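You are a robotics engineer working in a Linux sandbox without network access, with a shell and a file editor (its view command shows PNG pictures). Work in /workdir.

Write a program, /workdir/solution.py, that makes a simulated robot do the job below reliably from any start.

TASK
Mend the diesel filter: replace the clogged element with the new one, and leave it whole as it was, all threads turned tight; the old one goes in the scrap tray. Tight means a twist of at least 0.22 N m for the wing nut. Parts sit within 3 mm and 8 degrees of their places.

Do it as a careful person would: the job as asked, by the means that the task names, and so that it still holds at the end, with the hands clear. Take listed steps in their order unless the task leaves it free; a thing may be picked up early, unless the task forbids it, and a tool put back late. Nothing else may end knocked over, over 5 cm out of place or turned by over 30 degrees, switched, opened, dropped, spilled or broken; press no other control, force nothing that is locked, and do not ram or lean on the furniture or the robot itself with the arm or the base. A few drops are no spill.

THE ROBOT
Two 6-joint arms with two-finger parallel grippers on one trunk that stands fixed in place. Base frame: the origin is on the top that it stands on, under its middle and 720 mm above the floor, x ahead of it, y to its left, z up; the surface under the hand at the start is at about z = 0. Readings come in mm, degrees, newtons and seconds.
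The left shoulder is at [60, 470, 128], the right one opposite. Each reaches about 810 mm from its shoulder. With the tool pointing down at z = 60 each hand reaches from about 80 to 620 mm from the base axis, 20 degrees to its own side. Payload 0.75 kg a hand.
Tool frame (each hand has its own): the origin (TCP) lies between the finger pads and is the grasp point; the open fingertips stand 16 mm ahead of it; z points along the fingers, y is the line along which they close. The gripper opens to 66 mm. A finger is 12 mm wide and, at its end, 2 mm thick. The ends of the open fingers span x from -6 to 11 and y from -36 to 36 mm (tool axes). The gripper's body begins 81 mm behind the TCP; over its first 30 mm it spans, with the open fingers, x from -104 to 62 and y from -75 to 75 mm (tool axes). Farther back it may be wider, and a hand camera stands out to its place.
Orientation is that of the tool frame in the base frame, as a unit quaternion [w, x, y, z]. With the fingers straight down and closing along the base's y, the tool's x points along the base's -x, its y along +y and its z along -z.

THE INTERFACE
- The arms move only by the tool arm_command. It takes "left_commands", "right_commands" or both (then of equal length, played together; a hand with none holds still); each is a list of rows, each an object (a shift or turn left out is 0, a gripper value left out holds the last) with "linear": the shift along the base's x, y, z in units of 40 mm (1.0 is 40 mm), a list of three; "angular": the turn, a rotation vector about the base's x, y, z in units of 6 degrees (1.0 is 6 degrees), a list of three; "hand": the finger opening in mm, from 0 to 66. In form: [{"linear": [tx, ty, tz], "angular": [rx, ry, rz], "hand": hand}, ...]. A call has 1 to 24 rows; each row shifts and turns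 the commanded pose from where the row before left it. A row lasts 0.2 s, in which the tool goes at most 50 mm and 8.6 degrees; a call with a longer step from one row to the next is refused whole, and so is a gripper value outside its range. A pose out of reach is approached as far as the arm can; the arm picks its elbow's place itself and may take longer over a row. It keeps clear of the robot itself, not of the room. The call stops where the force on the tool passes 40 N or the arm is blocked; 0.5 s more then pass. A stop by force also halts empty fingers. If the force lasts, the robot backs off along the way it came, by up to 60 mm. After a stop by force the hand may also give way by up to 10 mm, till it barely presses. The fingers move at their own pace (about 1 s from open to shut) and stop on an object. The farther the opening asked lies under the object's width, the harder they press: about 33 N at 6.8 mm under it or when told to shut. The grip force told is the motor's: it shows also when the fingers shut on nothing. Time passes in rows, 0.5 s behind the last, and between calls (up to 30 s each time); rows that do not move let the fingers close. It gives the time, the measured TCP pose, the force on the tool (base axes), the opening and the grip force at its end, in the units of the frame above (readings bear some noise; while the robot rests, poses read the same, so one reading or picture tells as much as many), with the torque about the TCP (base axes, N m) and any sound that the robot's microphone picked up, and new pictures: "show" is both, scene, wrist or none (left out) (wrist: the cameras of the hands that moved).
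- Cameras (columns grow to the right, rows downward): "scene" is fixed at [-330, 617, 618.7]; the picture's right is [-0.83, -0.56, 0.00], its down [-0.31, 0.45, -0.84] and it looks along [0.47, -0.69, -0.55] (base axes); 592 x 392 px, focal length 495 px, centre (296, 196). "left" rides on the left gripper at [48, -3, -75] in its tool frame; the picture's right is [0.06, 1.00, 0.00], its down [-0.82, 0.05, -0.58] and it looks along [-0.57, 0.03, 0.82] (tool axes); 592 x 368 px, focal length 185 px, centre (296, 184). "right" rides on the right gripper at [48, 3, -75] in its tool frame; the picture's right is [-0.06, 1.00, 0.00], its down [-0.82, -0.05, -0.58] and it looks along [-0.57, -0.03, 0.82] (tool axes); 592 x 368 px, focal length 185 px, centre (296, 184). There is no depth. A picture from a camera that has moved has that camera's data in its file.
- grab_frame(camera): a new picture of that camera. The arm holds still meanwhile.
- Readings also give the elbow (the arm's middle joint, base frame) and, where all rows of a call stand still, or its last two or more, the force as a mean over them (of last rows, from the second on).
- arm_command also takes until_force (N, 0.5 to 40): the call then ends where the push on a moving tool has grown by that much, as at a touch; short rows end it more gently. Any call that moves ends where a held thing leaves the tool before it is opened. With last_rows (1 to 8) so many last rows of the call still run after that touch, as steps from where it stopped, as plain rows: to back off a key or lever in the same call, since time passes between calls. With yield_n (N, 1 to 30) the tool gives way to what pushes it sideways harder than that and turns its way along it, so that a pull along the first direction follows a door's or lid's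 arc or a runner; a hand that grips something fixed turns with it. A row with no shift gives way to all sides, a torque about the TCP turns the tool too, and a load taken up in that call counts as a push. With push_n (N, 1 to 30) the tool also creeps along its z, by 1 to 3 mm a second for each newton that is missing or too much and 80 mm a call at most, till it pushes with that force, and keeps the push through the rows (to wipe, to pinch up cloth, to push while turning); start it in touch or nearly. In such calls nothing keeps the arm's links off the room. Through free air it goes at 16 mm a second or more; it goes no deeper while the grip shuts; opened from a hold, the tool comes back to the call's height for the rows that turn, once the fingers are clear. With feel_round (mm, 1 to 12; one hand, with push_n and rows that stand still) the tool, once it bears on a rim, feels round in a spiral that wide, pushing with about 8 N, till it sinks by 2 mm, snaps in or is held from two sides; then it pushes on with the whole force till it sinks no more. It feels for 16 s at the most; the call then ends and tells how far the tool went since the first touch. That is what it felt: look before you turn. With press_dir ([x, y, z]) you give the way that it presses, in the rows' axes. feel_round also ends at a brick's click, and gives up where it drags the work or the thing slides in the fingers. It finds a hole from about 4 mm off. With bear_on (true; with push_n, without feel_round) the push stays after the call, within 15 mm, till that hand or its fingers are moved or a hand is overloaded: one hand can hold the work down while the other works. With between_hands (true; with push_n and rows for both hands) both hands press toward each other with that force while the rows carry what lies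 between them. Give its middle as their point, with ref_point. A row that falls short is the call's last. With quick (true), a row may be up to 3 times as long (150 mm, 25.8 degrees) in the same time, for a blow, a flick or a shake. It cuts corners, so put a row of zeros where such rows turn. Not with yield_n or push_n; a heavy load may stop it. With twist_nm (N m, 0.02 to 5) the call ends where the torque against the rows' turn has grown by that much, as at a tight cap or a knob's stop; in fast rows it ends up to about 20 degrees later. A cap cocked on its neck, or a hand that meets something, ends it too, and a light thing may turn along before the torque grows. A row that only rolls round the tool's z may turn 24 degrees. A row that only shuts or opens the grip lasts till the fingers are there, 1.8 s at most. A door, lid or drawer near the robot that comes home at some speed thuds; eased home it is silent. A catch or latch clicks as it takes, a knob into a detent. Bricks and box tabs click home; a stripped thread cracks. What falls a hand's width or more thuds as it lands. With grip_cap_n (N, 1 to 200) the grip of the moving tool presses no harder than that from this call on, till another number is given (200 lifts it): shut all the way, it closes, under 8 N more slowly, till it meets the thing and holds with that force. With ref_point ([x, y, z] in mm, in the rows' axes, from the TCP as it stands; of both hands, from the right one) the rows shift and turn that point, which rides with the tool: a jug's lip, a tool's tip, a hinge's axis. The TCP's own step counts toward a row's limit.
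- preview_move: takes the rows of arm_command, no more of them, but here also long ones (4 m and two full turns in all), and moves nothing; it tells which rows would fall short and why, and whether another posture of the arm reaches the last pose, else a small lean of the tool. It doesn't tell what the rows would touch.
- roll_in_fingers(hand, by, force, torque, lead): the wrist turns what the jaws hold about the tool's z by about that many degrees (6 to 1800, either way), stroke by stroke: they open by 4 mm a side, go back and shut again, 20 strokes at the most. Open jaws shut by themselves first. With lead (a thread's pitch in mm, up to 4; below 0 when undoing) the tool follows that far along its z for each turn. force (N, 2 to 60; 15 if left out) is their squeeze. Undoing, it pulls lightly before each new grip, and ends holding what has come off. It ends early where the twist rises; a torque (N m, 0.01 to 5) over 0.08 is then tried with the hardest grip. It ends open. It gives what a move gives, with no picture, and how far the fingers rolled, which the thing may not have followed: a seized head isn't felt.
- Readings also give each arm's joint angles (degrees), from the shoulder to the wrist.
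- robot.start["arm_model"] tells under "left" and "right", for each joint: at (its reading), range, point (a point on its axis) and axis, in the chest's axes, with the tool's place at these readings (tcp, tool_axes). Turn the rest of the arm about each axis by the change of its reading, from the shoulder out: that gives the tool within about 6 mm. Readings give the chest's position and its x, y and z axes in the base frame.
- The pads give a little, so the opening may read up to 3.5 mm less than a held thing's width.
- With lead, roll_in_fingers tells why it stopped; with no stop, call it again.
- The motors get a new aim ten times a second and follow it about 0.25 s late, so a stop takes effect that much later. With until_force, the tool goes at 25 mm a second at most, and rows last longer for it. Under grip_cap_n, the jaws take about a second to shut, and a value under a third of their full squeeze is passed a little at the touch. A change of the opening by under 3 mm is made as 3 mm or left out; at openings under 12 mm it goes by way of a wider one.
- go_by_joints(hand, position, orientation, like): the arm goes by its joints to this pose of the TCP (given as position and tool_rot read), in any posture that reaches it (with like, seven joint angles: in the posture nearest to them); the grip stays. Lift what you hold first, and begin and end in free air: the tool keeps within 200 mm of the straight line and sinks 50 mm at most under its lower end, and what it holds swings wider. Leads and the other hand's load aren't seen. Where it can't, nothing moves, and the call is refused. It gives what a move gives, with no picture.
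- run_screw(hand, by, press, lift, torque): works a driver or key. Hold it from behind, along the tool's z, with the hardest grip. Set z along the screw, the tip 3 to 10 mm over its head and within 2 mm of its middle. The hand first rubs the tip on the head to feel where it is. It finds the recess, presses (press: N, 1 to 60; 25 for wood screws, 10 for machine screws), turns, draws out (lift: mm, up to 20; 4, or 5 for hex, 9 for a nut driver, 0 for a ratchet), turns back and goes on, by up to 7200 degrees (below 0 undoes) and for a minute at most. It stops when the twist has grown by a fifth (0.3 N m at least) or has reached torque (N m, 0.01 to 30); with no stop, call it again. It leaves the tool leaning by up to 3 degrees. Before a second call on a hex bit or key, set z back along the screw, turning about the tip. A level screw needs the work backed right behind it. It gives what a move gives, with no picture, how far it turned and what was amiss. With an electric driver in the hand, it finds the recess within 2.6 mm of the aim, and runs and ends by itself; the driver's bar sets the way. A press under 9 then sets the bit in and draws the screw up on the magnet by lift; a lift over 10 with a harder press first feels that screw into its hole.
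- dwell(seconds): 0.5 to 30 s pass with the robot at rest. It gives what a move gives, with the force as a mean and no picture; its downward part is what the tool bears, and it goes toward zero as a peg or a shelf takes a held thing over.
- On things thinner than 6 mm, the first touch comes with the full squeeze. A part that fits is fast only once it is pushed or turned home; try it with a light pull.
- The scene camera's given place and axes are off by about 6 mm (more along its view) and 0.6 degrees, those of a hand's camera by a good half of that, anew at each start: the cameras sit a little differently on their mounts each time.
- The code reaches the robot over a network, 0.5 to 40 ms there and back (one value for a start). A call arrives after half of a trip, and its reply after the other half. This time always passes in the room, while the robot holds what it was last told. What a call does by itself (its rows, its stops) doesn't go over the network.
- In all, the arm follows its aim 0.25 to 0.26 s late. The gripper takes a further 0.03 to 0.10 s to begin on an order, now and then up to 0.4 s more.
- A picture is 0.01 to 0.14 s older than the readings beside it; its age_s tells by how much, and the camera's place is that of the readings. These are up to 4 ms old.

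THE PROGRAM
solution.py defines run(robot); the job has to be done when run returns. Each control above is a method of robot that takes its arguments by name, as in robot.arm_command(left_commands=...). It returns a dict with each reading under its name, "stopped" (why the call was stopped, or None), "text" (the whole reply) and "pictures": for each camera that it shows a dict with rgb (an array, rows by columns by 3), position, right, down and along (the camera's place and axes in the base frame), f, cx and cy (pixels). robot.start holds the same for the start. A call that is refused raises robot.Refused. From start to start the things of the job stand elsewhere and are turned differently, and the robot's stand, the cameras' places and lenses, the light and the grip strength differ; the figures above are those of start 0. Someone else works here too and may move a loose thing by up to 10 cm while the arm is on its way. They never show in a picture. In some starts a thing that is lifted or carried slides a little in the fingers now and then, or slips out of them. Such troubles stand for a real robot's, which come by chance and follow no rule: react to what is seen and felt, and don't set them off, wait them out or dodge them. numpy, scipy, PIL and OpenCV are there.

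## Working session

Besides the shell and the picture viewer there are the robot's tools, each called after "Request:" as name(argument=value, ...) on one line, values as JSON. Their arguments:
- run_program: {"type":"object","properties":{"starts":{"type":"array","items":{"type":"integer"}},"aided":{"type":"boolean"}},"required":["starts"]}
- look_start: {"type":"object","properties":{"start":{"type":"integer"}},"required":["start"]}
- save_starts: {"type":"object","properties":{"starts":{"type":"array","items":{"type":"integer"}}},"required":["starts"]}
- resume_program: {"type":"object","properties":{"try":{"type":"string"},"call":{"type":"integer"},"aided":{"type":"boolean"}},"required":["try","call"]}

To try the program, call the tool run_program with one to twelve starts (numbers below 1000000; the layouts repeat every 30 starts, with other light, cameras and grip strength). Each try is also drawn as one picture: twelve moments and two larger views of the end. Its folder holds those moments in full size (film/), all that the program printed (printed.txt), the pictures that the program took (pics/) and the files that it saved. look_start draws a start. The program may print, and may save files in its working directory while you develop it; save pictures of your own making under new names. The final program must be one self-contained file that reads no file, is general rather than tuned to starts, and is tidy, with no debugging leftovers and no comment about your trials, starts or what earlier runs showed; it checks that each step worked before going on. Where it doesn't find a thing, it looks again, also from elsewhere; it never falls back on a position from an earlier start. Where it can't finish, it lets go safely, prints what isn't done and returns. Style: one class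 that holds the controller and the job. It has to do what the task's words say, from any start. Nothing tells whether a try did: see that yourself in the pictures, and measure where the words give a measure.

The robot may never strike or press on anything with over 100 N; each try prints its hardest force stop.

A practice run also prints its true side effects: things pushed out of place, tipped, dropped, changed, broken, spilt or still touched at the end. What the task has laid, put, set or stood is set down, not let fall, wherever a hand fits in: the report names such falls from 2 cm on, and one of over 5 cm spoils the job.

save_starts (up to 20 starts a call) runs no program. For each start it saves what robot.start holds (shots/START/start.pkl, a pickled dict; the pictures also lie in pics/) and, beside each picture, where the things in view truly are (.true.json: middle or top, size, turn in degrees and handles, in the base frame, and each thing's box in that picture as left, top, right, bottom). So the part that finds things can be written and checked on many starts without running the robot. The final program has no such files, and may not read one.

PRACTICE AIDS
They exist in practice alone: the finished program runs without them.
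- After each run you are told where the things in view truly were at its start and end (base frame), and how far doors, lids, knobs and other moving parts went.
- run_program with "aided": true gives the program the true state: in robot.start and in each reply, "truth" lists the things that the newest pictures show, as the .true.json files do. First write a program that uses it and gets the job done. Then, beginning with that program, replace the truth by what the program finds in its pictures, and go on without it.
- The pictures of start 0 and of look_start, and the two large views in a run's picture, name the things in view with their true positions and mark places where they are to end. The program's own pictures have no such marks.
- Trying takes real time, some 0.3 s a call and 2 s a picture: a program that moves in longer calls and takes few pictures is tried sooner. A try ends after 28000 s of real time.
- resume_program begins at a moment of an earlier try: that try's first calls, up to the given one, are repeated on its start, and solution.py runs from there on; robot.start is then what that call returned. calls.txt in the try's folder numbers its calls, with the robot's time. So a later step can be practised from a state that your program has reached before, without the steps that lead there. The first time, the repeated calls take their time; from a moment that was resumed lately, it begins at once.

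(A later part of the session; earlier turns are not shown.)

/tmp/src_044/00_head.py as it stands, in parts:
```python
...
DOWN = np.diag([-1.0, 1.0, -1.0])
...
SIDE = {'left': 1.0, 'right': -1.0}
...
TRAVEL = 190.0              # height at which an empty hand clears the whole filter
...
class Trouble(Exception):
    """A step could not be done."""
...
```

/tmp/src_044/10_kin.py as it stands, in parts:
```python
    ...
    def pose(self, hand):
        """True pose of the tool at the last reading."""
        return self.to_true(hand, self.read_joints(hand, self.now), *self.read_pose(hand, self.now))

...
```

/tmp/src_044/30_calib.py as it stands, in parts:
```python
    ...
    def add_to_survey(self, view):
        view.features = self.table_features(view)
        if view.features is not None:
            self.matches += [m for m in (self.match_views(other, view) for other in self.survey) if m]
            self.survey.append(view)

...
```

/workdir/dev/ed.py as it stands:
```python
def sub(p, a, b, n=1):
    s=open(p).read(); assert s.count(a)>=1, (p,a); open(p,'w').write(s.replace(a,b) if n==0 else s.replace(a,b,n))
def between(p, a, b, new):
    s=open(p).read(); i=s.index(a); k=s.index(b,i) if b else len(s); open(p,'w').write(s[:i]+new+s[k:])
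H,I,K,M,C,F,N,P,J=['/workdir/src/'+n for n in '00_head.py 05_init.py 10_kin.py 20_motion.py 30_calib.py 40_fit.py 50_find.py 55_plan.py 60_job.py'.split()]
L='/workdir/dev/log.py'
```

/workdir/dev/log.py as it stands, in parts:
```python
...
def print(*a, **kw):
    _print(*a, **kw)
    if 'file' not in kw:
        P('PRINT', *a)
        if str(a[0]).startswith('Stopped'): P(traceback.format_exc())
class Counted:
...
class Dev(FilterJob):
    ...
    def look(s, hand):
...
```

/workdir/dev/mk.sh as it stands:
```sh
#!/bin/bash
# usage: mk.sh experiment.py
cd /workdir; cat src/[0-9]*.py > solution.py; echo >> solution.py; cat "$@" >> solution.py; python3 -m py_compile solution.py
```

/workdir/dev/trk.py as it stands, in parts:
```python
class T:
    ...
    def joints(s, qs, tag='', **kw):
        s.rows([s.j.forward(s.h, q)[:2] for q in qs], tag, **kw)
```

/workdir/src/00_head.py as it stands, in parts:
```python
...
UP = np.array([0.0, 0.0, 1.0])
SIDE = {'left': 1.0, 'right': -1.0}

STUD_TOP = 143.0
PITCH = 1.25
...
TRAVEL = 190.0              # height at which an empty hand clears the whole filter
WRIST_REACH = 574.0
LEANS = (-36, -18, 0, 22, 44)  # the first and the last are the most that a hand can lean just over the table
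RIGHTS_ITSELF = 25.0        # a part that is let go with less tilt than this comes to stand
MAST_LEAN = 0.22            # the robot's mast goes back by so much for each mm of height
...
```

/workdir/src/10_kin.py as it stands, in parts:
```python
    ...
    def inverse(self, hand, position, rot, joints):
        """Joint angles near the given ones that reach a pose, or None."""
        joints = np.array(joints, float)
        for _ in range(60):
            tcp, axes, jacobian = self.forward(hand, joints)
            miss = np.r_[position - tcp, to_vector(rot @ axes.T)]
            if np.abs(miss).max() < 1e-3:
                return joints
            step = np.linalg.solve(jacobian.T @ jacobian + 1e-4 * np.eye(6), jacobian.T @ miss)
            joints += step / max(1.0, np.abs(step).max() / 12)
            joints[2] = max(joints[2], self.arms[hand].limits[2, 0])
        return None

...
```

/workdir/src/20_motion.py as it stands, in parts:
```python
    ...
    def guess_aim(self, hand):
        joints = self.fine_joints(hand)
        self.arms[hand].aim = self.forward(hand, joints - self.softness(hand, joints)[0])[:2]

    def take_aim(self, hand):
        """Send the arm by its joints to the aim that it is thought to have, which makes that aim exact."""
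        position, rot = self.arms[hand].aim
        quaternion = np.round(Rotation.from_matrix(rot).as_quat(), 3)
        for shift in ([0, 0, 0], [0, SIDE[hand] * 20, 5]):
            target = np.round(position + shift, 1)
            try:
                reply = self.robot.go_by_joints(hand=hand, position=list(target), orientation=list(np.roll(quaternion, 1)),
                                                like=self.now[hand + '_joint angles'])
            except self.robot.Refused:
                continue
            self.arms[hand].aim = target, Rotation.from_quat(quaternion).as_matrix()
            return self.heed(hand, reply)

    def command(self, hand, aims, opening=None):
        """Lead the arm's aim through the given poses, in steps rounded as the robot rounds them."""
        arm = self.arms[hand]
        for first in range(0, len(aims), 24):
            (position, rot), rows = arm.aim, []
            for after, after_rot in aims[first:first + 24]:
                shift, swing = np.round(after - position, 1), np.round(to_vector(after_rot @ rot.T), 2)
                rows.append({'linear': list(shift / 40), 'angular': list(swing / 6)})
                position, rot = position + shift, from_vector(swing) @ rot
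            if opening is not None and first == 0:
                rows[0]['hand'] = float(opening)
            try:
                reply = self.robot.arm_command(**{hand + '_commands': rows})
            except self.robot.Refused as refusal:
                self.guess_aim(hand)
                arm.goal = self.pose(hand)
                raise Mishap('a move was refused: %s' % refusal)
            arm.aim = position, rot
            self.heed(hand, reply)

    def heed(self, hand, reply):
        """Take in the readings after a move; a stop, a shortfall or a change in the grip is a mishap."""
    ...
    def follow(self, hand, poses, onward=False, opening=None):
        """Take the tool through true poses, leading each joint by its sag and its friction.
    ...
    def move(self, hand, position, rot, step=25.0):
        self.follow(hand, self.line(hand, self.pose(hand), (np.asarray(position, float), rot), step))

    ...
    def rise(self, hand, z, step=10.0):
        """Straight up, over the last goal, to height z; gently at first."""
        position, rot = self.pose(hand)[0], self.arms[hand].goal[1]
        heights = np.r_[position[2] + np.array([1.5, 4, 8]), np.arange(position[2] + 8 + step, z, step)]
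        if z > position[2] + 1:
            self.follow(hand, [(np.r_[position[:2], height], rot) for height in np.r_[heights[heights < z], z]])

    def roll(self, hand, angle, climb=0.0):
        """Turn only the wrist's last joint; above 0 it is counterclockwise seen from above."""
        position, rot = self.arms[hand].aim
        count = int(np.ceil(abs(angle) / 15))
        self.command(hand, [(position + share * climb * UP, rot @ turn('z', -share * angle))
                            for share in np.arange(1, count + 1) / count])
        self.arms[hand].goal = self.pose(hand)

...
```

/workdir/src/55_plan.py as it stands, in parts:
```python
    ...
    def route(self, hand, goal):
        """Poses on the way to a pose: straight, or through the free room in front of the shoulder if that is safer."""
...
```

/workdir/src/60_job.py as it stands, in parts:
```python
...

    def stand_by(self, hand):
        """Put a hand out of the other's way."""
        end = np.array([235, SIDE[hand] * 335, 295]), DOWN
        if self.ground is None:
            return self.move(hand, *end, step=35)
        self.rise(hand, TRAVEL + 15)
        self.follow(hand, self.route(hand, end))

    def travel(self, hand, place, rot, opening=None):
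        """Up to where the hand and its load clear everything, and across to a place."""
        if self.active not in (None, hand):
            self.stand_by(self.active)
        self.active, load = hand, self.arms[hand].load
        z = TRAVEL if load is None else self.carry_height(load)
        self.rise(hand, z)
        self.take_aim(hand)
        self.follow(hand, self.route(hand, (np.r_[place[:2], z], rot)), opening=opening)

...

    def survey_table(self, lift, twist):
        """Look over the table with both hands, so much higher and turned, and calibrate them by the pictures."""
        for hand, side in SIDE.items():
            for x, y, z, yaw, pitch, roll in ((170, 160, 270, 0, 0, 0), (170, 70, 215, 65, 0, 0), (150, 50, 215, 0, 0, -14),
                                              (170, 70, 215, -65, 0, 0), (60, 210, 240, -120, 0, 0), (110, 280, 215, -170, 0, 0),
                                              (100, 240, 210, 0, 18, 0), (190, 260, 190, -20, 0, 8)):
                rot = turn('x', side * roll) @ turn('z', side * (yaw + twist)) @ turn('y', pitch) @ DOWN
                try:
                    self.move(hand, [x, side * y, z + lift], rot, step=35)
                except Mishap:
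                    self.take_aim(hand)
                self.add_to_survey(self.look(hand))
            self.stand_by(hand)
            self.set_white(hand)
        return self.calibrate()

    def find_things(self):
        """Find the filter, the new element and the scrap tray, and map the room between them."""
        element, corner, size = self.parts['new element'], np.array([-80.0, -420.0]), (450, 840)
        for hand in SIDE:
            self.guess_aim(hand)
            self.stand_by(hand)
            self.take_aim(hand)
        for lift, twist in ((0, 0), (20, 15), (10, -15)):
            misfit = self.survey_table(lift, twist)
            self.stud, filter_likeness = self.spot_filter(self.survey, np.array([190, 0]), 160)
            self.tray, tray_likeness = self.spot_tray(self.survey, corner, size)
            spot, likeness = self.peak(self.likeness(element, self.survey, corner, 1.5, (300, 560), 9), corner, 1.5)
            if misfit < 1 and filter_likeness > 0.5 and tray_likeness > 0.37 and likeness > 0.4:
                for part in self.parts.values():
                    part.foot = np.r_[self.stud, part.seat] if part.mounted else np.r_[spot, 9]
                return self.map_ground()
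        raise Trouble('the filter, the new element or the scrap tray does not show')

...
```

```bash
cd /workdir; cat > /tmp/e.py <<'E'
exec(open('/workdir/dev/ed.py').read())
sub(H,"WRIST_REACH = 574.0\n","WRIST_REACH = 574.0\nLEAST_BEND = 14.0           # with less than this at the elbow, the arm is straight or overstretched\n")
sub(K,"joints[2] = max(joints[2], self.arms[hand].limits[2, 0])","joints[2] = max(joints[2], LEAST_BEND)")
between(M,"    def take_aim(","    def command(",'''    def take_aim(self, hand, shift=0.0):
        """Send the arm by its joints to the aim that it is thought to have, or so far off it; this makes the aim exact."""
        position, rot = self.arms[hand].aim
        quaternion, like = np.round(Rotation.from_matrix(rot).as_quat(), 3), list(self.now[hand + '_joint angles'])
        like[3] = max(like[3], 2 * LEAST_BEND)
        for aside in ([0, 0, 0], [0, SIDE[hand] * 20, 5]):
            target = np.round(position + shift + aside, 1)
            try:
                reply = self.robot.go_by_joints(hand=hand, position=list(target), like=like,
                                                orientation=list(np.roll(quaternion, 1)))
            except self.robot.Refused:
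                continue
            self.arms[hand].aim = target, Rotation.from_quat(quaternion).as_matrix()
            return self.heed(hand, reply)

''')
between(J,"    def stand_by(","    def travel(",'''    def stand_by(self, hand):
        """Put a hand out of the other's way."""
        self.rise(hand, TRAVEL + 15)
        self.follow(hand, self.route(hand, (STAND_BY[hand], DOWN)))

''')
sub(H,"SIDE = {'left': 1.0, 'right': -1.0}\n","SIDE = {'left': 1.0, 'right': -1.0}\nSTAND_BY = {hand: np.array([235, side * 335, 295]) for hand, side in SIDE.items()}\n")
sub(J,"""                try:
                    self.move(hand, [x, side * y, z + lift], rot, step=35)
                except Mishap:
                    self.take_aim(hand)
                self.add_to_survey(self.look(hand))
            self.stand_by(hand)
""","""                self.sweep(hand, [x, side * y, z + lift], rot)
                self.add_to_survey(self.look(hand))
            self.sweep(hand, STAND_BY[hand], DOWN)
""")
sub(J,"    def survey_table(",'''    def sweep(self, hand, position, rot):
        """Go high over the table to a pose that need not be met."""
        try:
            self.move(hand, position, rot, step=35)
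        except Mishap:
            self.take_aim(hand)

    def survey_table(''')
sub(J,"""            self.guess_aim(hand)
            self.stand_by(hand)
            self.take_aim(hand)
""","""            way = STAND_BY[hand] - self.pose(hand)[0]
            self.guess_aim(hand)
            self.take_aim(hand, 30 * way / max(30, np.linalg.norm(way)))
            self.sweep(hand, STAND_BY[hand], DOWN)
            self.take_aim(hand)
""")
E
python3 /tmp/e.py; cat > /tmp/x.py <<'E'
def run(robot):
    j = Dev(Counted(robot)); j.views = []; j.names = []; j.snaps = {}; j.robot.job = j
    j.survey_table = lambda *a: (_ for _ in ()).throw(Trouble('enough'))
    j.run()
    for t in j.robot.trace: print(t['tool'], t['left_position'], t['left_joint angles'][3], t['right_position'], t['stopped'])
E
dev/mk.sh dev/log.py /tmp/x.py
```

```text
(no output)
```

Request:
run_program(starts=[208,341], aided=true)

```text
start 208: the program ran to its end; ended at 7 s after 6 calls; force stops 0; side effects: none; picture: runs/049_start208/film.png
truly, at the start (base frame, mm): filter head middle [188.0, -16.0, 72.0], turned -85.0 degrees; new element middle [40.0, 265.0, 39.0], turned 52.0 degrees; filter cover middle [188.0, -16.0, 87.0], turned -85.0 degrees; copper washer middle [188.0, -16.0, 135.0], turned -85.0 degrees; wing nut middle [188.0, -16.0, 147.0], turned -85.0 degrees; scrap top [12.0, -203.0, 4.0], turned -81.0 degrees; leaflet middle [402.0, 84.0, 133.0], turned -86.0 degrees; scrap tray middle [12.0, -203.0, 18.0], turned -81.0 degrees; pebble middle [561.0, -297.0, 4.0], turned -13.0 degrees; pebble middle [600.0, -127.0, 5.0], turned 53.0 degrees; filter board middle [49.0, 243.0, 11.0], turned -67.0 degrees; tile chip middle [597.0, -330.0, 4.0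], turned 42.0 degrees
truly, at the end (base frame, mm): filter head middle [188.0, -16.0, 72.0], turned -85.0 degrees; new element middle [40.0, 265.0, 39.0], turned 52.0 degrees; filter cover middle [188.0, -16.0, 87.0], turned -85.0 degrees; copper washer middle [188.0, -16.0, 135.0], turned -85.0 degrees; wing nut middle [188.0, -16.0, 147.0], turned -85.0 degrees; scrap top [12.0, -203.0, 4.0], turned -81.0 degrees; filter board middle [49.0, 243.0, 11.0], turned -67.0 degrees; leaflet middle [402.0, 84.0, 133.0], turned -86.0 degrees; scrap tray middle [12.0, -203.0, 18.0], turned -81.0 degrees; thick short bolt middle [452.0, 469.0, 11.0], turned 67.0 degrees; thin short bolt middle [478.0, 505.0, 9.0], turned 105.0 degrees; big nut middle [469.0, 521.0, 9.0], turned -70.0 degrees
Stopped: enough. Not done: take off the wing nut; take off the washer; take off the cover; take off the spring; put the old element in the scrap tray; put on the new element; put on the spring; put on the cover; put on the washer; screw the wing nut tight; see that the old element is still in the scrap tray.
go_by_joints [282.4, 53.6, 266.4] 41.1 [292.2, -197.5, 271.8] None
arm_command [234.3, 334.4, 297.2] 100.8 [292.2, -197.5, 271.9] None
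go_by_joints [233.6, 335.9, 295.3] 101.3 [292.2, -197.5, 271.9] None
go_by_joints [233.6, 335.9, 295.3] 101.3 [283.1, -221.7, 276.0] None
arm_command [233.5, 335.9, 295.2] 101.3 [233.1, -333.5, 292.6] None
go_by_joints [233.5, 336.0, 295.1] 101.4 [233.0, -336.3, 292.9] None

start 341: the program ran to its end; ended at 7 s after 6 calls; force stops 0; side effects: none; picture: runs/049_start341/film.png
truly, at the start (base frame, mm): filter head middle [183.0, -7.0, 72.0], turned -128.0 degrees; new element middle [85.0, 219.0, 39.0], turned 37.0 degrees; filter cover middle [183.0, -7.0, 87.0], turned -128.0 degrees; copper washer middle [183.0, -7.0, 135.0], turned -128.0 degrees; wing nut middle [183.0, -7.0, 147.0], turned -128.0 degrees; scrap top [134.0, -229.0, 4.0], turned -92.0 degrees; leaflet middle [423.0, -28.0, 133.0], turned -89.0 degrees; filter board middle [134.0, 218.0, 11.0], turned -107.0 degrees; scrap tray middle [134.0, -229.0, 18.0], turned -92.0 degrees
truly, at the end (base frame, mm): filter head middle [183.0, -7.0, 72.0], turned -128.0 degrees; new element middle [85.0, 219.0, 39.0], turned 37.0 degrees; filter cover middle [183.0, -7.0, 87.0], turned -128.0 degrees; copper washer middle [183.0, -7.0, 135.0], turned -128.0 degrees; wing nut middle [183.0, -7.0, 147.0], turned -128.0 degrees; scrap top [134.0, -229.0, 4.0], turned -92.0 degrees; scrap tray middle [134.0, -229.0, 18.0], turned -92.0 degrees; filter board middle [134.0, 218.0, 11.0], turned -107.0 degrees; thick short bolt middle [502.0, 419.0, 11.0], turned 67.0 degrees; leaflet middle [423.0, -28.0, 133.0], turned -89.0 degrees; thin short bolt middle [528.0, 455.0, 9.0], turned 105.0 degrees; big nut middle [519.0, 471.0, 9.0], turned -70.0 degrees
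Stopped: enough. Not done: take off the wing nut; take off the washer; take off the cover; take off the spring; put the old element in the scrap tray; put on the new element; put on the spring; put on the cover; put on the washer; screw the wing nut tight; see that the old element is still in the scrap tray.
go_by_joints [282.3, 54.7, 269.1] 41.8 [310.7, -279.7, 338.3] None
arm_command [237.0, 335.7, 294.9] 101.2 [310.7, -279.7, 338.3] None
go_by_joints [235.2, 335.5, 295.1] 101.3 [310.7, -279.7, 338.4] None
go_by_joints [235.0, 335.6, 295.0] 101.3 [290.2, -294.9, 325.8] None
arm_command [234.9, 335.7, 294.9] 101.3 [235.6, -334.7, 294.2] None
go_by_joints [234.8, 335.8, 294.8] 101.4 [235.3, -334.6, 293.5] None
```

```bash
cd /workdir; rm -rf runs/0[0-2]*/pics runs/*/.link 2>/dev/null; dev/mk.sh dev/log.py
```

```text
(no output)
```

Request:
run_program(starts=[388,341,209,210,211,212,213,214], aided=true)

```text
start 388: the program ran to its end; ended at 968 s after 825 calls; force stops 0; side effects: none; picture: runs/050_start388/film.png
truly, at the start (base frame, mm): filter head middle [188.0, -16.0, 72.0], turned -85.0 degrees; new element middle [40.0, 265.0, 39.0], turned 52.0 degrees; filter cover middle [188.0, -16.0, 87.0], turned -85.0 degrees; copper washer middle [188.0, -16.0, 135.0], turned -85.0 degrees; wing nut middle [188.0, -16.0, 147.0], turned -85.0 degrees; scrap top [12.0, -203.0, 4.0], turned -81.0 degrees; leaflet middle [402.0, 84.0, 133.0], turned -86.0 degrees; pebble middle [561.0, -297.0, 4.0], turned -13.0 degrees; scrap tray middle [12.0, -203.0, 18.0], turned -81.0 degrees; pebble middle [600.0, -127.0, 5.0], turned 53.0 degrees; filter board middle [49.0, 243.0, 11.0], turned -67.0 degrees
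truly, at the end (base frame, mm): filter head middle [188.0, -18.0, 72.0], turned -85.0 degrees; new element middle [188.0, -18.0, 70.0], turned 71.0 degrees; filter spring middle [189.0, -16.0, 110.0], turned -84.0 degrees; filter cover middle [188.0, -18.0, 87.0], turned -100.0 degrees; copper washer middle [188.0, -18.0, 135.0], turned -85.0 degrees; wing nut middle [188.0, -18.0, 147.0], turned 28.0 degrees; clogged element middle [9.0, -202.0, 34.0], turned -135.0 degrees; scrap top [12.0, -203.0, 4.0], turned -81.0 degrees; filter board middle [49.0, 243.0, 11.0], turned -67.0 degrees; leaflet middle [402.0, 84.0, 133.0], turned -86.0 degrees; scrap tray middle [12.0, -203.0, 18.0], turned -81.0 degrees; thick short bolt middle [452.0, 469.0, 11.0], turned 67.0 degrees; thin short bolt middle [478.0, 505.0, 9.0], turned 105.0 degrees; pebble middle [561.0, -297.0, 4.0], turned -13.0 degrees
The filter is mended and the old element is in the scrap tray.

start 341: the program ran to its end; ended at 1085 s after 891 calls; force stops 0; side effects: none; picture: runs/050_start341/film.png
truly, at the start (base frame, mm): filter head middle [183.0, -7.0, 72.0], turned -128.0 degrees; new element middle [85.0, 219.0, 39.0], turned 37.0 degrees; filter cover middle [183.0, -7.0, 87.0], turned -128.0 degrees; copper washer middle [183.0, -7.0, 135.0], turned -128.0 degrees; wing nut middle [183.0, -7.0, 147.0], turned -128.0 degrees; scrap top [134.0, -229.0, 4.0], turned -92.0 degrees; leaflet middle [423.0, -28.0, 133.0], turned -89.0 degrees; filter board middle [134.0, 218.0, 11.0], turned -107.0 degrees; scrap tray middle [134.0, -229.0, 18.0], turned -92.0 degrees
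truly, at the end (base frame, mm): filter head middle [183.0, -7.0, 72.0], turned -128.0 degrees; new element middle [184.0, -6.0, 70.0], turned 46.0 degrees; filter spring middle [183.0, -9.0, 110.0], turned -129.0 degrees; filter cover middle [183.0, -6.0, 87.0], turned -128.0 degrees; copper washer middle [183.0, -6.0, 135.0], turned -127.0 degrees; wing nut middle [183.0, -7.0, 147.0], turned 26.0 degrees; clogged element middle [134.0, -227.0, 34.0], turned 165.0 degrees; scrap top [134.0, -229.0, 4.0], turned -92.0 degrees; scrap tray middle [134.0, -229.0, 18.0], turned -92.0 degrees; filter board middle [134.0, 218.0, 11.0], turned -107.0 degrees; thick short bolt middle [502.0, 419.0, 11.0], turned 67.0 degrees; leaflet middle [423.0, -28.0, 133.0], turned -89.0 degrees; thin short bolt middle [528.0, 455.0, 9.0], turned 105.0 degrees; big nut middle [519.0, 471.0, 9.0], turned -70.0 degrees
Trying again: the fingers did not shut on the wing nut.
The filter is mended and the old element is in the scrap tray.

start 209: the program ran to its end; ended at 968 s after 809 calls; force stops 0; side effects: none; picture: runs/050_start209/film.png
truly, at the start (base frame, mm): filter head middle [135.0, 33.0, 72.0], turned 99.0 degrees; new element middle [123.0, -259.0, 39.0], turned -158.0 degrees; filter cover middle [135.0, 33.0, 87.0], turned 99.0 degrees; wing nut middle [135.0, 33.0, 147.0], turned 99.0 degrees; scrap top [136.0, 253.0, 4.0], turned 61.0 degrees; scrap tray middle [136.0, 253.0, 18.0], turned 61.0 degrees
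truly, at the end (base frame, mm): filter head middle [135.0, 35.0, 72.0], turned 99.0 degrees; filter cover middle [135.0, 35.0, 87.0], turned -139.0 degrees; wing nut middle [135.0, 35.0, 147.0], turned -176.0 degrees; clogged element middle [137.0, 254.0, 34.0], turned 122.0 degrees; scrap top [136.0, 253.0, 4.0], turned 61.0 degrees; scrap tray middle [136.0, 253.0, 18.0], turned 61.0 degrees; filter board middle [105.0, -200.0, 11.0], turned 92.0 degrees
The filter is mended and the old element is in the scrap tray.

start 210: the program ran to its end; ended at 969 s after 814 calls; force stops 0; side effects: none; picture: runs/050_start210/film.png
truly, at the start (base frame, mm): filter head middle [153.0, 61.0, 72.0], turned -85.0 degrees; new element middle [90.0, 302.0, 39.0], turned -43.0 degrees; filter cover middle [153.0, 61.0, 87.0], turned -85.0 degrees; copper washer middle [153.0, 61.0, 135.0], turned -85.0 degrees; wing nut middle [153.0, 61.0, 147.0], turned -85.0 degrees; scrap top [108.0, -226.0, 4.0], turned -114.0 degrees; leaflet middle [401.0, 20.0, 133.0], turned -95.0 degrees; scrap tray middle [108.0, -226.0, 18.0], turned -114.0 degrees; filter board middle [79.0, 291.0, 11.0], turned -77.0 degrees; pebble middle [600.0, -127.0, 5.0], turned 53.0 degrees; thick short bolt middle [452.0, 469.0, 11.0], turned 67.0 degrees; tile chip middle [597.0, -330.0, 4.0], turned 42.0 degrees
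truly, at the end (base frame, mm): filter head middle [153.0, 62.0, 72.0], turned -85.0 degrees; filter cover middle [154.0, 61.0, 87.0], turned -86.0 degrees; copper washer middle [153.0, 62.0, 135.0], turned -86.0 degrees; wing nut middle [153.0, 62.0, 147.0], turned 1.0 degrees; clogged element middle [106.0, -225.0, 34.0], turned -12.0 degrees; scrap top [108.0, -226.0, 4.0], turned -114.0 degrees; scrap tray middle [108.0, -226.0, 18.0], turned -114.0 degrees; filter board middle [79.0, 291.0, 11.0], turned -77.0 degrees; thick short bolt middle [452.0, 469.0, 11.0], turned 67.0 degrees; thin short bolt middle [478.0, 505.0, 9.0], turned 105.0 degrees; leaflet middle [401.0, 20.0, 133.0], turned -95.0 degrees; pebble middle [561.0, -297.0, 4.0], turned -13.0 degrees
truly, parts that move: ball stud turns from 0 (shut) to 22 (open) degrees: -0 at the start, -0 to -0 on the way, -0 at the end
The filter is mended and the old element is in the scrap tray.

start 211: the program ran to its end; ended at 910 s after 783 calls; force stops 0; side effects: none; picture: runs/050_start211/film.png
truly, at the start (base frame, mm): filter head middle [221.0, -49.0, 72.0], turned -93.0 degrees; new element middle [86.0, 207.0, 39.0], turned 1.0 degrees; filter cover middle [221.0, -49.0, 87.0], turned -93.0 degrees; copper washer middle [221.0, -49.0, 135.0], turned -93.0 degrees; wing nut middle [221.0, -49.0, 147.0], turned -93.0 degrees; scrap top [98.0, -265.0, 4.0], turned -109.0 degrees; scrap tray middle [98.0, -265.0, 18.0], turned -109.0 degrees; leaflet middle [425.0, -78.0, 133.0], turned -98.0 degrees; thick short bolt middle [502.0, 369.0, 11.0], turned 67.0 degrees; big nut middle [519.0, 421.0, 9.0], turned -70.0 degrees; thin short bolt middle [528.0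, 405.0, 9.0], turned 105.0 degrees; ball stud middle [594.0, 412.0, 16.0], turned to -0.0 degrees (shut 0.0, open 22.0); mount bracket middle [250.0, 796.0, 25.0], turned -90.0 degrees; ball joint middle [630.0, 397.0, 14.0], turned 122.0 degrees; long bright bolt middle [638.0, 444.0, 13.0], turned 86.0 degrees
truly, at the end (base frame, mm): filter head middle [221.0, -49.0, 72.0], turned -93.0 degrees; new element middle [220.0, -50.0, 70.0], turned 12.0 degrees; filter spring middle [222.0, -48.0, 110.0], turned -93.0 degrees; filter cover middle [220.0, -49.0, 87.0], turned -93.0 degrees; copper washer middle [221.0, -50.0, 135.0], turned -88.0 degrees; wing nut middle [221.0, -49.0, 147.0], turned 25.0 degrees; clogged element middle [97.0, -265.0, 34.0], turned -23.0 degrees; scrap tray middle [98.0, -265.0, 18.0], turned -109.0 degrees; filter board middle [127.0, 144.0, 11.0], turned -90.0 degrees; leaflet middle [425.0, -78.0, 133.0], turned -98.0 degrees; thick short bolt middle [502.0, 369.0, 11.0], turned 67.0 degrees; thin short bolt middle [528.0, 405.0, 9.0], turned 105.0 degrees
truly, parts that move: ball stud turns from 0 (shut) to 22 (open) degrees: -0 at the start, -0 to -0 on the way, -0 at the end
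The filter is mended and the old element is in the scrap tray.

start 212: the program ran to its end; ended at 959 s after 838 calls; force stops 0; side effects: none; picture: runs/050_start212/film.png
truly, at the start (base frame, mm): filter head middle [142.0, -41.0, 72.0], turned -65.0 degrees; new element middle [159.0, 156.0, 39.0], turned 49.0 degrees; filter cover middle [142.0, -41.0, 87.0], turned -65.0 degrees; wing nut middle [142.0, -41.0, 147.0], turned -65.0 degrees; scrap top [77.0, -271.0, 4.0], turned -84.0 degrees; thick short bolt middle [502.0, 419.0, 11.0], turned 67.0 degrees; big nut middle [519.0, 471.0, 9.0], turned -70.0 degrees; thin short bolt middle [528.0, 455.0, 9.0], turned 105.0 degrees; scrap tray middle [77.0, -271.0, 18.0], turned -84.0 degrees; ball stud middle [594.0, 462.0, 16.0], turned to -0.0 degrees (shut 0.0, open 22.0); leaflet middle [452.0, -77.0, 133.0], turned -91.0 degrees; filter board middle [130.0, 217.0, 11.0], turned -94.0 degrees; ball joint middle [630.0, 447.0, 14.0], turned 122.0 degrees
truly, at the end (base frame, mm): filter head middle [142.0, -44.0, 72.0], turned -65.0 degrees; new element middle [142.0, -44.0, 70.0], turned 41.0 degrees; filter cover middle [142.0, -44.0, 87.0], turned -65.0 degrees; copper washer middle [142.0, -44.0, 135.0], turned -66.0 degrees; wing nut middle [142.0, -44.0, 147.0], turned 21.0 degrees; clogged element middle [79.0, -271.0, 34.0], turned -118.0 degrees; scrap top [77.0, -271.0, 4.0], turned -84.0 degrees; filter board middle [130.0, 217.0, 11.0], turned -94.0 degrees; scrap tray middle [77.0, -271.0, 18.0], turned -84.0 degrees; leaflet middle [452.0, -77.0, 133.0], turned -91.0 degrees; thick short bolt middle [502.0, 419.0, 11.0], turned 67.0 degrees; thin short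 bolt middle [528.0, 455.0, 9.0], turned 105.0 degrees
truly, parts that move: ball stud turns from 0 (shut) to 22 (open) degrees: -0 at the start, -0 to -0 on the way, -0 at the end
The filter is mended and the old element is in the scrap tray.

start 213: the program ran to its end; ended at 949 s after 803 calls; force stops 0; side effects: none; picture: runs/050_start213/film.png
truly, at the start (base frame, mm): filter head middle [129.0, 31.0, 72.0], turned -101.0 degrees; new element middle [34.0, 212.0, 39.0], turned 145.0 degrees; filter cover middle [129.0, 31.0, 87.0], turned -101.0 degrees; copper washer middle [129.0, 31.0, 135.0], turned -101.0 degrees; wing nut middle [129.0, 31.0, 147.0], turned -101.0 degrees; scrap top [99.0, -169.0, 4.0], turned -80.0 degrees; leaflet middle [395.0, 74.0, 133.0], turned -80.0 degrees; scrap tray middle [99.0, -169.0, 18.0], turned -80.0 degrees; pebble middle [561.0, -297.0, 4.0], turned -13.0 degrees; pebble middle [600.0, -127.0, 5.0], turned 53.0 degrees; filter board middle [34.0, 242.0, 11.0], turned -70.0 degrees
truly, at the end (base frame, mm): filter head middle [129.0, 35.0, 72.0], turned -101.0 degrees; filter cover middle [129.0, 35.0, 87.0], turned -86.0 degrees; copper washer middle [129.0, 35.0, 135.0], turned -103.0 degrees; wing nut middle [129.0, 35.0, 147.0], turned 5.0 degrees; clogged element middle [99.0, -171.0, 34.0], turned -145.0 degrees; scrap top [99.0, -169.0, 4.0], turned -80.0 degrees; scrap tray middle [99.0, -169.0, 18.0], turned -80.0 degrees; filter board middle [34.0, 242.0, 11.0], turned -70.0 degrees; leaflet middle [395.0, 74.0, 133.0], turned -80.0 degrees; thick short bolt middle [452.0, 469.0, 11.0], turned 67.0 degrees; thin short bolt middle [478.0, 505.0, 9.0], turned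 105.0 degrees; big nut middle [469.0, 521.0, 9.0], turned -70.0 degrees
The filter is mended and the old element is in the scrap tray.

start 214: the program ran to its end; ended at 1036 s after 855 calls; force stops 0; side effects: none; picture: runs/050_start214/film.png
truly, at the start (base frame, mm): filter head middle [175.0, 33.0, 72.0], turned -106.0 degrees; new element middle [119.0, 301.0, 39.0], turned -39.0 degrees; filter cover middle [175.0, 33.0, 87.0], turned -106.0 degrees; wing nut middle [175.0, 33.0, 147.0], turned -106.0 degrees; scrap top [146.0, -172.0, 4.0], turned -62.0 degrees; leaflet middle [453.0, -1.0, 133.0], turned -81.0 degrees; filter board middle [163.0, 244.0, 11.0], turned -83.0 degrees; scrap tray middle [146.0, -172.0, 18.0], turned -62.0 degrees; thick short bolt middle [502.0, 469.0, 11.0], turned 67.0 degrees
truly, at the end (base frame, mm): filter head middle [175.0, 33.0, 72.0], turned -106.0 degrees; filter cover middle [175.0, 33.0, 87.0], turned -97.0 degrees; copper washer middle [175.0, 32.0, 135.0], turned -99.0 degrees; wing nut middle [175.0, 33.0, 147.0], turned 5.0 degrees; clogged element middle [143.0, -172.0, 34.0], turned -138.0 degrees; scrap top [146.0, -172.0, 4.0], turned -62.0 degrees; filter board middle [163.0, 244.0, 11.0], turned -83.0 degrees; scrap tray middle [146.0, -172.0, 18.0], turned -62.0 degrees; thick short bolt middle [502.0, 469.0, 11.0], turned 67.0 degrees; thin short bolt middle [528.0, 505.0, 9.0], turned 105.0 degrees; leaflet middle [453.0, -1.0, 133.0], turned -81.0 degrees; big nut middle [519.0, 521.0, 9.0], turned -70.0 degrees
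truly, parts that move: ball stud turns from 0 (shut) to 22 (open) degrees: -0 at the start, -0 to -0 on the way, -0 at the end
Trying again: the cover does not stand where it should.
The filter is mended and the old element is in the scrap tray.
```

```bash
cd /workdir; f() { grep -n -B$3 -A$4 "$2" runs/$1/out.txt | cut -c1-300 | sed -E 's/ +/ /g; s/ \]/]/g; s/\[ /[/g; s/-> None//; s/^[0-9]+-//' | grep -v "^ *pose 0\|RSS"; }; f 050_start341 "did not shut on the wing" 8 6 | sed -E 's/\| head.*(nut \[[^;]*).*/\1/'; for d in runs/046_start20[1-7] runs/050_start*; do echo -n "$d: "; grep "twist " $d/out.txt | awk '{t[NR]=$2; w[NR]=$8; y[NR]=$6; l[NR]=$4} END{s=0; for(i=1;i<=10;i++) s+=t[i]; printf "fric %.2f | ", s/10; for(i=NR-5;i<=NR;i++) printf "%.2f(%d,%.1f) ", t[i], y[i], l[i]; printf "w %s %s\n", w[NR-5], w[NR]}'; done
```

```text
 view 62 call 626 tcp [249.35 -144.27 188.78] nut [254, -143, 11] y-90 t0
 view 63 call 629 tcp [246.94 -146.42 75.67] nut [254, -143, 11] y-90 t0
 pose 1.60 [249. -145.] L0 axis [0. 0. 1.]
 fit_part (wing nut, [249. -145.05 -0.]) -> [249.18 -144.79 -0.] 
 wing_direction ([249.18 -144.79 -0.]) -> (85.98, 0.73) 
 > grasp (right, wing nut, R) [call 629, 755 s]
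 poise (right, [249.18 -144.79 43.], R)  | n10 at [248.4 -144.55 43.58] F [-0.3, 0.4, 3.1] w 58.3 g 0 miss [-0.77 0.23 0.58]
 sink (right, 22.50) -> False | n2 at [248.32 -144.18 22.13] F [1.7, 0.6, 2.0] w 58.3 g 0
358:PRINT Trying again: the fingers did not shut on the wing nut.
> recover (wing nut) [call 642, 770 s]
 > search (wing nut) [call 643, 772 s]
 > look_round (right, [249.18 -144.79]) [call 643, 772 s]
 view 64 call 650 tcp [254.76 -151.24 190.32] nut [292, -138, 11] y-95 t0
 view 65 call 655 tcp [253.27 -138.49 190.05] nut [292, -138, 11] y-95 t0
 view 66 call 660 tcp [241.5 -143.77 190.19] nut [292, -138, 11] y-95 t0
runs/046_start201: fric 0.04 | 0.09(-68,1.0) 0.21(-77,1.5) 0.29(-83,2.1) 0.32(-86,2.2) 0.36(-88,2.6) 0.42(-91,2.6) w 43.0 43.0
runs/046_start202: fric 0.03 | 0.12(-38,-1.1) 0.19(-47,-1.2) 0.29(-53,-1.7) 0.31(-55,-2.2) 0.33(-57,-2.3) 0.37(-60,-2.4) w 43.0 43.0
runs/046_start203: fric 0.06 | 0.13(-68,0.9) 0.23(-77,1.4) 0.32(-82,2.1) 0.30(-85,2.0) 0.34(-87,2.5) 0.40(-90,2.4) w 43.4 43.4
runs/046_start204: fric 0.05 | 0.13(-68,1.1) 0.19(-77,1.9) 0.31(-84,1.8) 0.33(-86,2.3) 0.35(-88,2.7) 0.42(-90,2.9) w 43.0 43.0
runs/046_start205: fric 0.05 | 0.08(-38,-0.7) 0.17(-48,-1.0) 0.26(-55,-1.8) 0.30(-60,-1.7) 0.29(-62,-1.9) 0.39(-65,-2.7) w 43.3 43.3
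runs/046_start206: fric 0.04 | 0.11(-38,-0.8) 0.13(-47,-1.4) 0.24(-56,-2.0) 0.32(-60,-2.2) 0.29(-63,-2.0) 0.37(-66,-2.4) w 43.2 43.2
runs/046_start207: fric 0.04 | 0.11(-58,0.6) 0.11(-68,1.1) 0.21(-77,1.8) 0.27(-83,2.0) 0.33(-87,2.6) 0.41(-89,2.8) w 43.4 43.4
runs/050_start209: fric 0.04 | 0.10(-68,0.6) 0.25(-77,1.6) 0.30(-81,1.8) 0.30(-84,2.1) 0.34(-86,2.0) 0.36(-88,2.5) w 43.6 43.6
runs/050_start210: fric 0.05 | 0.05(-58,0.7) 0.11(-68,1.3) 0.23(-77,1.6) 0.27(-83,1.9) 0.34(-87,2.2) 0.39(-89,2.4) w 42.9 42.9
runs/050_start211: fric 0.05 | 0.07(-29,-0.2) 0.10(-38,-0.7) 0.20(-48,-1.4) 0.24(-54,-1.9) 0.34(-59,-2.2) 0.38(-61,-2.5) w 43.5 43.5
runs/050_start212: fric 0.03 | 0.25(-54,-1.9) 0.29(-59,-1.7) 0.33(-61,-2.0) 0.35(-63,-2.3) 0.35(-65,-2.8) 0.44(-67,-3.0) w 42.8 42.8
runs/050_start213: fric 0.04 | 0.06(-58,0.6) 0.12(-68,1.0) 0.19(-77,1.6) 0.29(-83,2.0) 0.31(-86,2.0) 0.37(-88,2.3) w 43.5 43.5
runs/050_start214: fric 0.04 | 0.08(-58,0.7) 0.17(-68,1.2) 0.15(-75,1.2) 0.24(-82,1.9) 0.35(-86,2.2) 0.38(-89,2.4) w 43.5 43.5
runs/050_start341: fric 0.05 | 0.09(-38,-0.8) 0.18(-48,-1.2) 0.24(-54,-1.8) 0.32(-59,-2.0) 0.30(-61,-2.4) 0.37(-63,-2.5) w 42.9 42.9
runs/050_start388: fric 0.04 | 0.09(-38,-0.7) 0.17(-47,-1.2) 0.27(-54,-1.6) 0.28(-58,-1.9) 0.32(-60,-2.5) 0.39(-63,-2.5) w 43.4 43.4
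```

Request:
run_program(starts=[215,216,217,218,219,220,221,222], aided=true)

```text
start 215: the program ran to its end; ended at 977 s after 827 calls; force stops 0; side effects: none; picture: runs/051_start215/film.png
truly, at the start (base frame, mm): filter head middle [160.0, 31.0, 72.0], turned -85.0 degrees; new element middle [74.0, 301.0, 39.0], turned 161.0 degrees; filter cover middle [160.0, 31.0, 87.0], turned -85.0 degrees; wing nut middle [160.0, 31.0, 147.0], turned -85.0 degrees; scrap top [86.0, -226.0, 4.0], turned -118.0 degrees; leaflet middle [406.0, 54.0, 133.0], turned -107.0 degrees; scrap tray middle [86.0, -226.0, 18.0], turned -118.0 degrees; filter board middle [78.0, 244.0, 11.0], turned -82.0 degrees
truly, at the end (base frame, mm): filter head middle [159.0, 31.0, 72.0], turned -85.0 degrees; filter cover middle [160.0, 31.0, 87.0], turned -85.0 degrees; copper washer middle [160.0, 31.0, 135.0], turned -86.0 degrees; wing nut middle [159.0, 31.0, 147.0], turned 2.0 degrees; clogged element middle [86.0, -225.0, 34.0], turned -35.0 degrees; scrap top [86.0, -226.0, 4.0], turned -118.0 degrees; scrap tray middle [86.0, -226.0, 18.0], turned -118.0 degrees; filter board middle [78.0, 244.0, 11.0], turned -82.0 degrees; thick short bolt middle [452.0, 469.0, 11.0], turned 67.0 degrees; leaflet middle [406.0, 54.0, 133.0], turned -107.0 degrees; thin short bolt middle [478.0, 505.0, 9.0], turned 105.0 degrees
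truly, parts that move: ball stud turns from 0 (shut) to 22 (open) degrees: -0 at the start, -0 to -0 on the way, -0 at the end
The filter is mended and the old element is in the scrap tray.

start 216: the program ran to its end; ended at 1048 s after 866 calls; force stops 0; side effects: none; picture: runs/051_start216/film.png
truly, at the start (base frame, mm): filter head middle [152.0, -21.0, 72.0], turned 115.0 degrees; new element middle [142.0, -188.0, 39.0], turned 42.0 degrees; filter cover middle [152.0, -21.0, 87.0], turned 115.0 degrees; copper washer middle [152.0, -21.0, 135.0], turned 115.0 degrees; wing nut middle [152.0, -21.0, 147.0], turned 115.0 degrees; scrap top [163.0, 220.0, 4.0], turned 127.0 degrees; scrap tray middle [163.0, 220.0, 18.0], turned 127.0 degrees; filter board middle [152.0, -241.0, 11.0], turned 71.0 degrees
truly, at the end (base frame, mm): filter head middle [152.0, -22.0, 72.0], turned 115.0 degrees; filter cover middle [152.0, -22.0, 87.0], turned 115.0 degrees; copper washer middle [151.0, -22.0, 135.0], turned 121.0 degrees; wing nut middle [152.0, -22.0, 147.0], turned -156.0 degrees; clogged element middle [165.0, 220.0, 34.0], turned 82.0 degrees; scrap top [163.0, 220.0, 4.0], turned 127.0 degrees; scrap tray middle [163.0, 220.0, 18.0], turned 127.0 degrees; filter board middle [152.0, -241.0, 11.0], turned 71.0 degrees
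Trying again: the new element does not stand where it should.
The filter is mended and the old element is in the scrap tray.

start 217: the program ran to its end; ended at 1056 s after 845 calls; force stops 0; side effects: none; picture: runs/051_start217/film.png
truly, at the start (base frame, mm): filter head middle [172.0, 12.0, 72.0], turned -107.0 degrees; new element middle [55.0, 292.0, 39.0], turned 161.0 degrees; filter cover middle [172.0, 12.0, 87.0], turned -107.0 degrees; copper washer middle [172.0, 12.0, 135.0], turned -107.0 degrees; wing nut middle [172.0, 12.0, 147.0], turned -107.0 degrees; scrap top [102.0, -222.0, 4.0], turned -89.0 degrees; leaflet middle [376.0, 77.0, 133.0], turned -86.0 degrees; scrap tray middle [102.0, -222.0, 18.0], turned -89.0 degrees; pebble middle [561.0, -297.0, 4.0], turned -13.0 degrees; filter board middle [87.0, 282.0, 11.0], turned -91.0 degrees; pebble middle [600.0, -127.0, 5.0], turned 53.0 degrees; tile chip middle [597.0, -330.0, 4.0], turned 42.0 degrees
truly, at the end (base frame, mm): filter head middle [171.0, 17.0, 72.0], turned -107.0 degrees; filter cover middle [170.0, 16.0, 87.0], turned 121.0 degrees; copper washer middle [171.0, 17.0, 135.0], turned -140.0 degrees; wing nut middle [171.0, 17.0, 147.0], turned 2.0 degrees; clogged element middle [100.0, -218.0, 34.0], turned -162.0 degrees; filter board middle [87.0, 282.0, 11.0], turned -91.0 degrees; scrap tray middle [102.0, -222.0, 18.0], turned -89.0 degrees; leaflet middle [376.0, 77.0, 133.0], turned -86.0 degrees; thick short bolt middle [452.0, 469.0, 11.0], turned 67.0 degrees; thin short bolt middle [478.0, 505.0, 9.0], turned 105.0 degrees; big nut middle [469.0, 521.0, 9.0], turned -70.0 degrees
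truly, parts that move: ball stud turns from 0 (shut) to 22 (open) degrees: -0 at the start, -0 to -0 on the way, -0 at the end
Trying again: the cover does not stand where it should.
The filter is mended and the old element is in the scrap tray.

start 218: the program ran to its end; ended at 1022 s after 819 calls; force stops 0; side effects: none; picture: runs/051_start218/film.png
truly, at the start (base frame, mm): filter head middle [156.0, 9.0, 72.0], turned -68.0 degrees; new element middle [114.0, 279.0, 39.0], turned 32.0 degrees; filter cover middle [156.0, 9.0, 87.0], turned -68.0 degrees; copper washer middle [156.0, 9.0, 135.0], turned -68.0 degrees; wing nut middle [156.0, 9.0, 147.0], turned -68.0 degrees; scrap top [104.0, -199.0, 4.0], turned -117.0 degrees; leaflet middle [391.0, 69.0, 133.0], turned -94.0 degrees; scrap tray middle [104.0, -199.0, 18.0], turned -117.0 degrees; pebble middle [561.0, -297.0, 4.0], turned -13.0 degrees; filter board middle [59.0, 291.0, 11.0], turned -92.0 degrees; pebble middle [600.0, -127.0, 5.0], turned 53.0 degrees
truly, at the end (base frame, mm): filter head middle [156.0, 12.0, 72.0], turned -68.0 degrees; filter cover middle [156.0, 11.0, 87.0], turned -67.0 degrees; copper washer middle [156.0, 13.0, 135.0], turned -56.0 degrees; wing nut middle [156.0, 12.0, 147.0], turned 3.0 degrees; clogged element middle [106.0, -201.0, 34.0], turned -20.0 degrees; scrap top [104.0, -199.0, 4.0], turned -117.0 degrees; filter board middle [59.0, 290.0, 11.0], turned -92.0 degrees; scrap tray middle [104.0, -199.0, 18.0], turned -117.0 degrees; leaflet middle [391.0, 69.0, 133.0], turned -94.0 degrees; thick short bolt middle [452.0, 469.0, 11.0], turned 67.0 degrees; thin short bolt middle [478.0, 505.0, 9.0], turned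 105.0 degrees; big nut middle [469.0, 521.0, 9.0], turned -70.0 degrees
truly, parts that move: ball stud turns from 0 (shut) to 22 (open) degrees: -0 at the start, -0 to -0 on the way, -0 at the end
Trying again: the new element does not stand where it should.
The filter is mended and the old element is in the scrap tray.

start 219: the program ran to its end; ended at 916 s after 781 calls; force stops 0; side effects: none; picture: runs/051_start219/film.png
truly, at the start (base frame, mm): filter head middle [153.0, -38.0, 72.0], turned -100.0 degrees; new element middle [123.0, 205.0, 39.0], turned -105.0 degrees; filter cover middle [153.0, -38.0, 87.0], turned -100.0 degrees; wing nut middle [153.0, -38.0, 147.0], turned -100.0 degrees; scrap top [146.0, -255.0, 4.0], turned -126.0 degrees; thick short bolt middle [502.0, 419.0, 11.0], turned 67.0 degrees; big nut middle [519.0, 471.0, 9.0], turned -70.0 degrees; thin short bolt middle [528.0, 455.0, 9.0], turned 105.0 degrees; ball stud middle [594.0, 462.0, 16.0], turned to -0.0 degrees (shut 0.0, open 22.0); bolt nut middle [611.0, 520.0, 12.0], turned -94.0 degrees; ball joint middle [630.0, 447.0, 14.0], turned 122.0 degrees; long bright bolt middle [638.0, 494.0, 13.0], turned 86.0 degrees; scrap tray middle [146.0, -255.0, 18.0], turned -126.0 degrees; longer dark bolt middle [649.0, 517.0, 13.0], turned -94.0 degrees; longest bolt middle [665.0, 538.0, 12.0], turned 85.0 degrees; bolt nut middle [672.0, 492.0, 13.0], turned 86.0 degrees
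truly, at the end (base frame, mm): filter head middle [153.0, -40.0, 72.0], turned -100.0 degrees; filter cover middle [154.0, -41.0, 87.0], turned -100.0 degrees; copper washer middle [154.0, -40.0, 135.0], turned -81.0 degrees; wing nut middle [153.0, -40.0, 147.0], turned 21.0 degrees; clogged element middle [147.0, -255.0, 34.0], turned -49.0 degrees; scrap top [146.0, -255.0, 4.0], turned -126.0 degrees; scrap tray middle [146.0, -255.0, 18.0], turned -126.0 degrees; filter board middle [140.0, 162.0, 11.0], turned -80.0 degrees; thick short bolt middle [502.0, 419.0, 11.0], turned 67.0 degrees; leaflet middle [422.0, -37.0, 133.0], turned -108.0 degrees; thin short bolt middle [528.0, 455.0, 9.0], turned 105.0 degrees; big nut middle [519.0, 471.0, 9.0], turned -70.0 degrees
truly, parts that move: ball stud turns from 0 (shut) to 22 (open) degrees: -0 at the start, -0 to -0 on the way, -0 at the end
The filter is mended and the old element is in the scrap tray.

start 220: the program ran to its end; ended at 1009 s after 817 calls; force stops 0; side effects: none; picture: runs/051_start220/film.png
truly, at the start (base frame, mm): filter head middle [231.0, -34.0, 72.0], turned -106.0 degrees; new element middle [76.0, 189.0, 39.0], turned 159.0 degrees; filter cover middle [231.0, -34.0, 87.0], turned -106.0 degrees; wing nut middle [231.0, -34.0, 147.0], turned -106.0 degrees; scrap top [53.0, -192.0, 4.0], turned -81.0 degrees; thick short bolt middle [502.0, 419.0, 11.0], turned 67.0 degrees; big nut middle [519.0, 471.0, 9.0], turned -70.0 degrees; thin short bolt middle [528.0, 455.0, 9.0], turned 105.0 degrees; leaflet middle [471.0, -47.0, 133.0], turned -94.0 degrees; ball stud middle [594.0, 462.0, 16.0], turned to -0.0 degrees (shut 0.0, open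 22.0); bolt nut middle [611.0, 520.0, 12.0], turned -94.0 degrees; ball joint middle [630.0, 447.0, 14.0], turned 122.0 degrees; long bright bolt middle [638.0, 494.0, 13.0], turned 86.0 degrees; longer dark bolt middle [649.0, 517.0, 13.0], turned -94.0 degrees; longest bolt middle [665.0, 538.0, 12.0], turned 85.0 degrees; bolt nut middle [653.0, 574.0, 12.0], turned -97.0 degrees
truly, at the end (base frame, mm): filter head middle [229.0, -38.0, 72.0], turned -106.0 degrees; new element middle [229.0, -39.0, 70.0], turned 174.0 degrees; filter cover middle [228.0, -38.0, 87.0], turned -105.0 degrees; copper washer middle [229.0, -39.0, 135.0], turned 8.0 degrees; wing nut middle [229.0, -38.0, 147.0], turned 21.0 degrees; clogged element middle [54.0, -190.0, 34.0], turned -143.0 degrees; scrap top [53.0, -192.0, 4.0], turned -81.0 degrees; filter board middle [111.0, 180.0, 11.0], turned -92.0 degrees; scrap tray middle [53.0, -192.0, 18.0], turned -81.0 degrees; thick short bolt middle [502.0, 419.0, 11.0], turned 67.0 degrees; leaflet middle [471.0, -47.0, 133.0], turned -94.0 degrees; thin short bolt middle [528.0, 455.0, 9.0], turned 105.0 degrees
truly, parts that move: ball stud turns from 0 (shut) to 22 (open) degrees: -0 at the start, -0 to -0 on the way, -0 at the end
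Trying again: the washer has left the fingers.
The filter is mended and the old element is in the scrap tray.

start 221: the program ran to its end; ended at 653 s after 466 calls; force stops 0; side effects: df scrap tipped; df scrap was pushed out of place; df scrap is still touched; df old was dropped, not set down; picture: runs/051_start221/film.png
truly, at the start (base frame, mm): filter head middle [183.0, -7.0, 72.0], turned -128.0 degrees; new element middle [85.0, 219.0, 39.0], turned 37.0 degrees; filter cover middle [183.0, -7.0, 87.0], turned -128.0 degrees; copper washer middle [183.0, -7.0, 135.0], turned -128.0 degrees; wing nut middle [183.0, -7.0, 147.0], turned -128.0 degrees; scrap top [134.0, -229.0, 4.0], turned -92.0 degrees; leaflet middle [423.0, -28.0, 133.0], turned -89.0 degrees; scrap tray middle [134.0, -229.0, 18.0], turned -92.0 degrees; filter board middle [134.0, 218.0, 11.0], turned -107.0 degrees
truly, at the end (base frame, mm): filter head middle [183.0, -8.0, 72.0], turned -128.0 degrees; new element middle [85.0, 219.0, 39.0], turned 37.0 degrees; filter spring middle [288.0, 277.0, 10.0], turned -47.0 degrees; filter cover middle [279.0, -357.0, 47.0], turned 167.0 degrees; copper washer middle [266.0, -238.0, 2.0], turned -19.0 degrees; wing nut middle [255.0, -142.0, 11.0], turned -96.0 degrees; clogged element middle [1.0, -217.0, 30.0], turned -165.0 degrees; scrap top [3.0, -324.0, 52.0], turned -74.0 degrees; filter board middle [134.0, 218.0, 11.0], turned -107.0 degrees; scrap tray middle [1.0, -315.0, 62.0], turned -74.0 degrees; thick short bolt middle [502.0, 419.0, 11.0], turned 67.0 degrees; leaflet middle [423.0, -28.0, 133.0], turned -89.0 degrees; thin short bolt middle [528.0, 455.0, 9.0], turned 105.0 degrees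; big nut middle [519.0, 471.0, 9.0], turned -70.0 degrees
Trying again: the old element has left the fingers.
Stopped: the scrap tray does not show. Not done: put the old element in the scrap tray; put on the new element; put on the spring; put on the cover; put on the washer; screw the wing nut tight; see that the old element is still in the scrap tray.
While withdrawing: the old element has shifted in the fingers.

start 222: the program ran to its end; ended at 916 s after 779 calls; force stops 0; side effects: none; picture: runs/051_start222/film.png
truly, at the start (base frame, mm): filter head middle [153.0, -33.0, 72.0], turned 112.0 degrees; new element middle [133.0, -282.0, 39.0], turned -57.0 degrees; filter cover middle [153.0, -33.0, 87.0], turned 112.0 degrees; copper washer middle [153.0, -33.0, 135.0], turned 112.0 degrees; wing nut middle [153.0, -33.0, 147.0], turned 112.0 degrees; scrap top [191.0, 182.0, 4.0], turned 66.0 degrees; scrap tray middle [191.0, 182.0, 18.0], turned 66.0 degrees; filter board middle [179.0, -266.0, 11.0], turned 95.0 degrees
truly, at the end (base frame, mm): filter head middle [153.0, -34.0, 72.0], turned 112.0 degrees; filter cover middle [152.0, -34.0, 87.0], turned 112.0 degrees; copper washer middle [152.0, -35.0, 135.0], turned 99.0 degrees; wing nut middle [153.0, -34.0, 147.0], turned -159.0 degrees; clogged element middle [192.0, 181.0, 34.0], turned 140.0 degrees; filter board middle [179.0, -266.0, 11.0], turned 95.0 degrees; scrap tray middle [191.0, 182.0, 18.0], turned 66.0 degrees
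The filter is mended and the old element is in the scrap tray.
```

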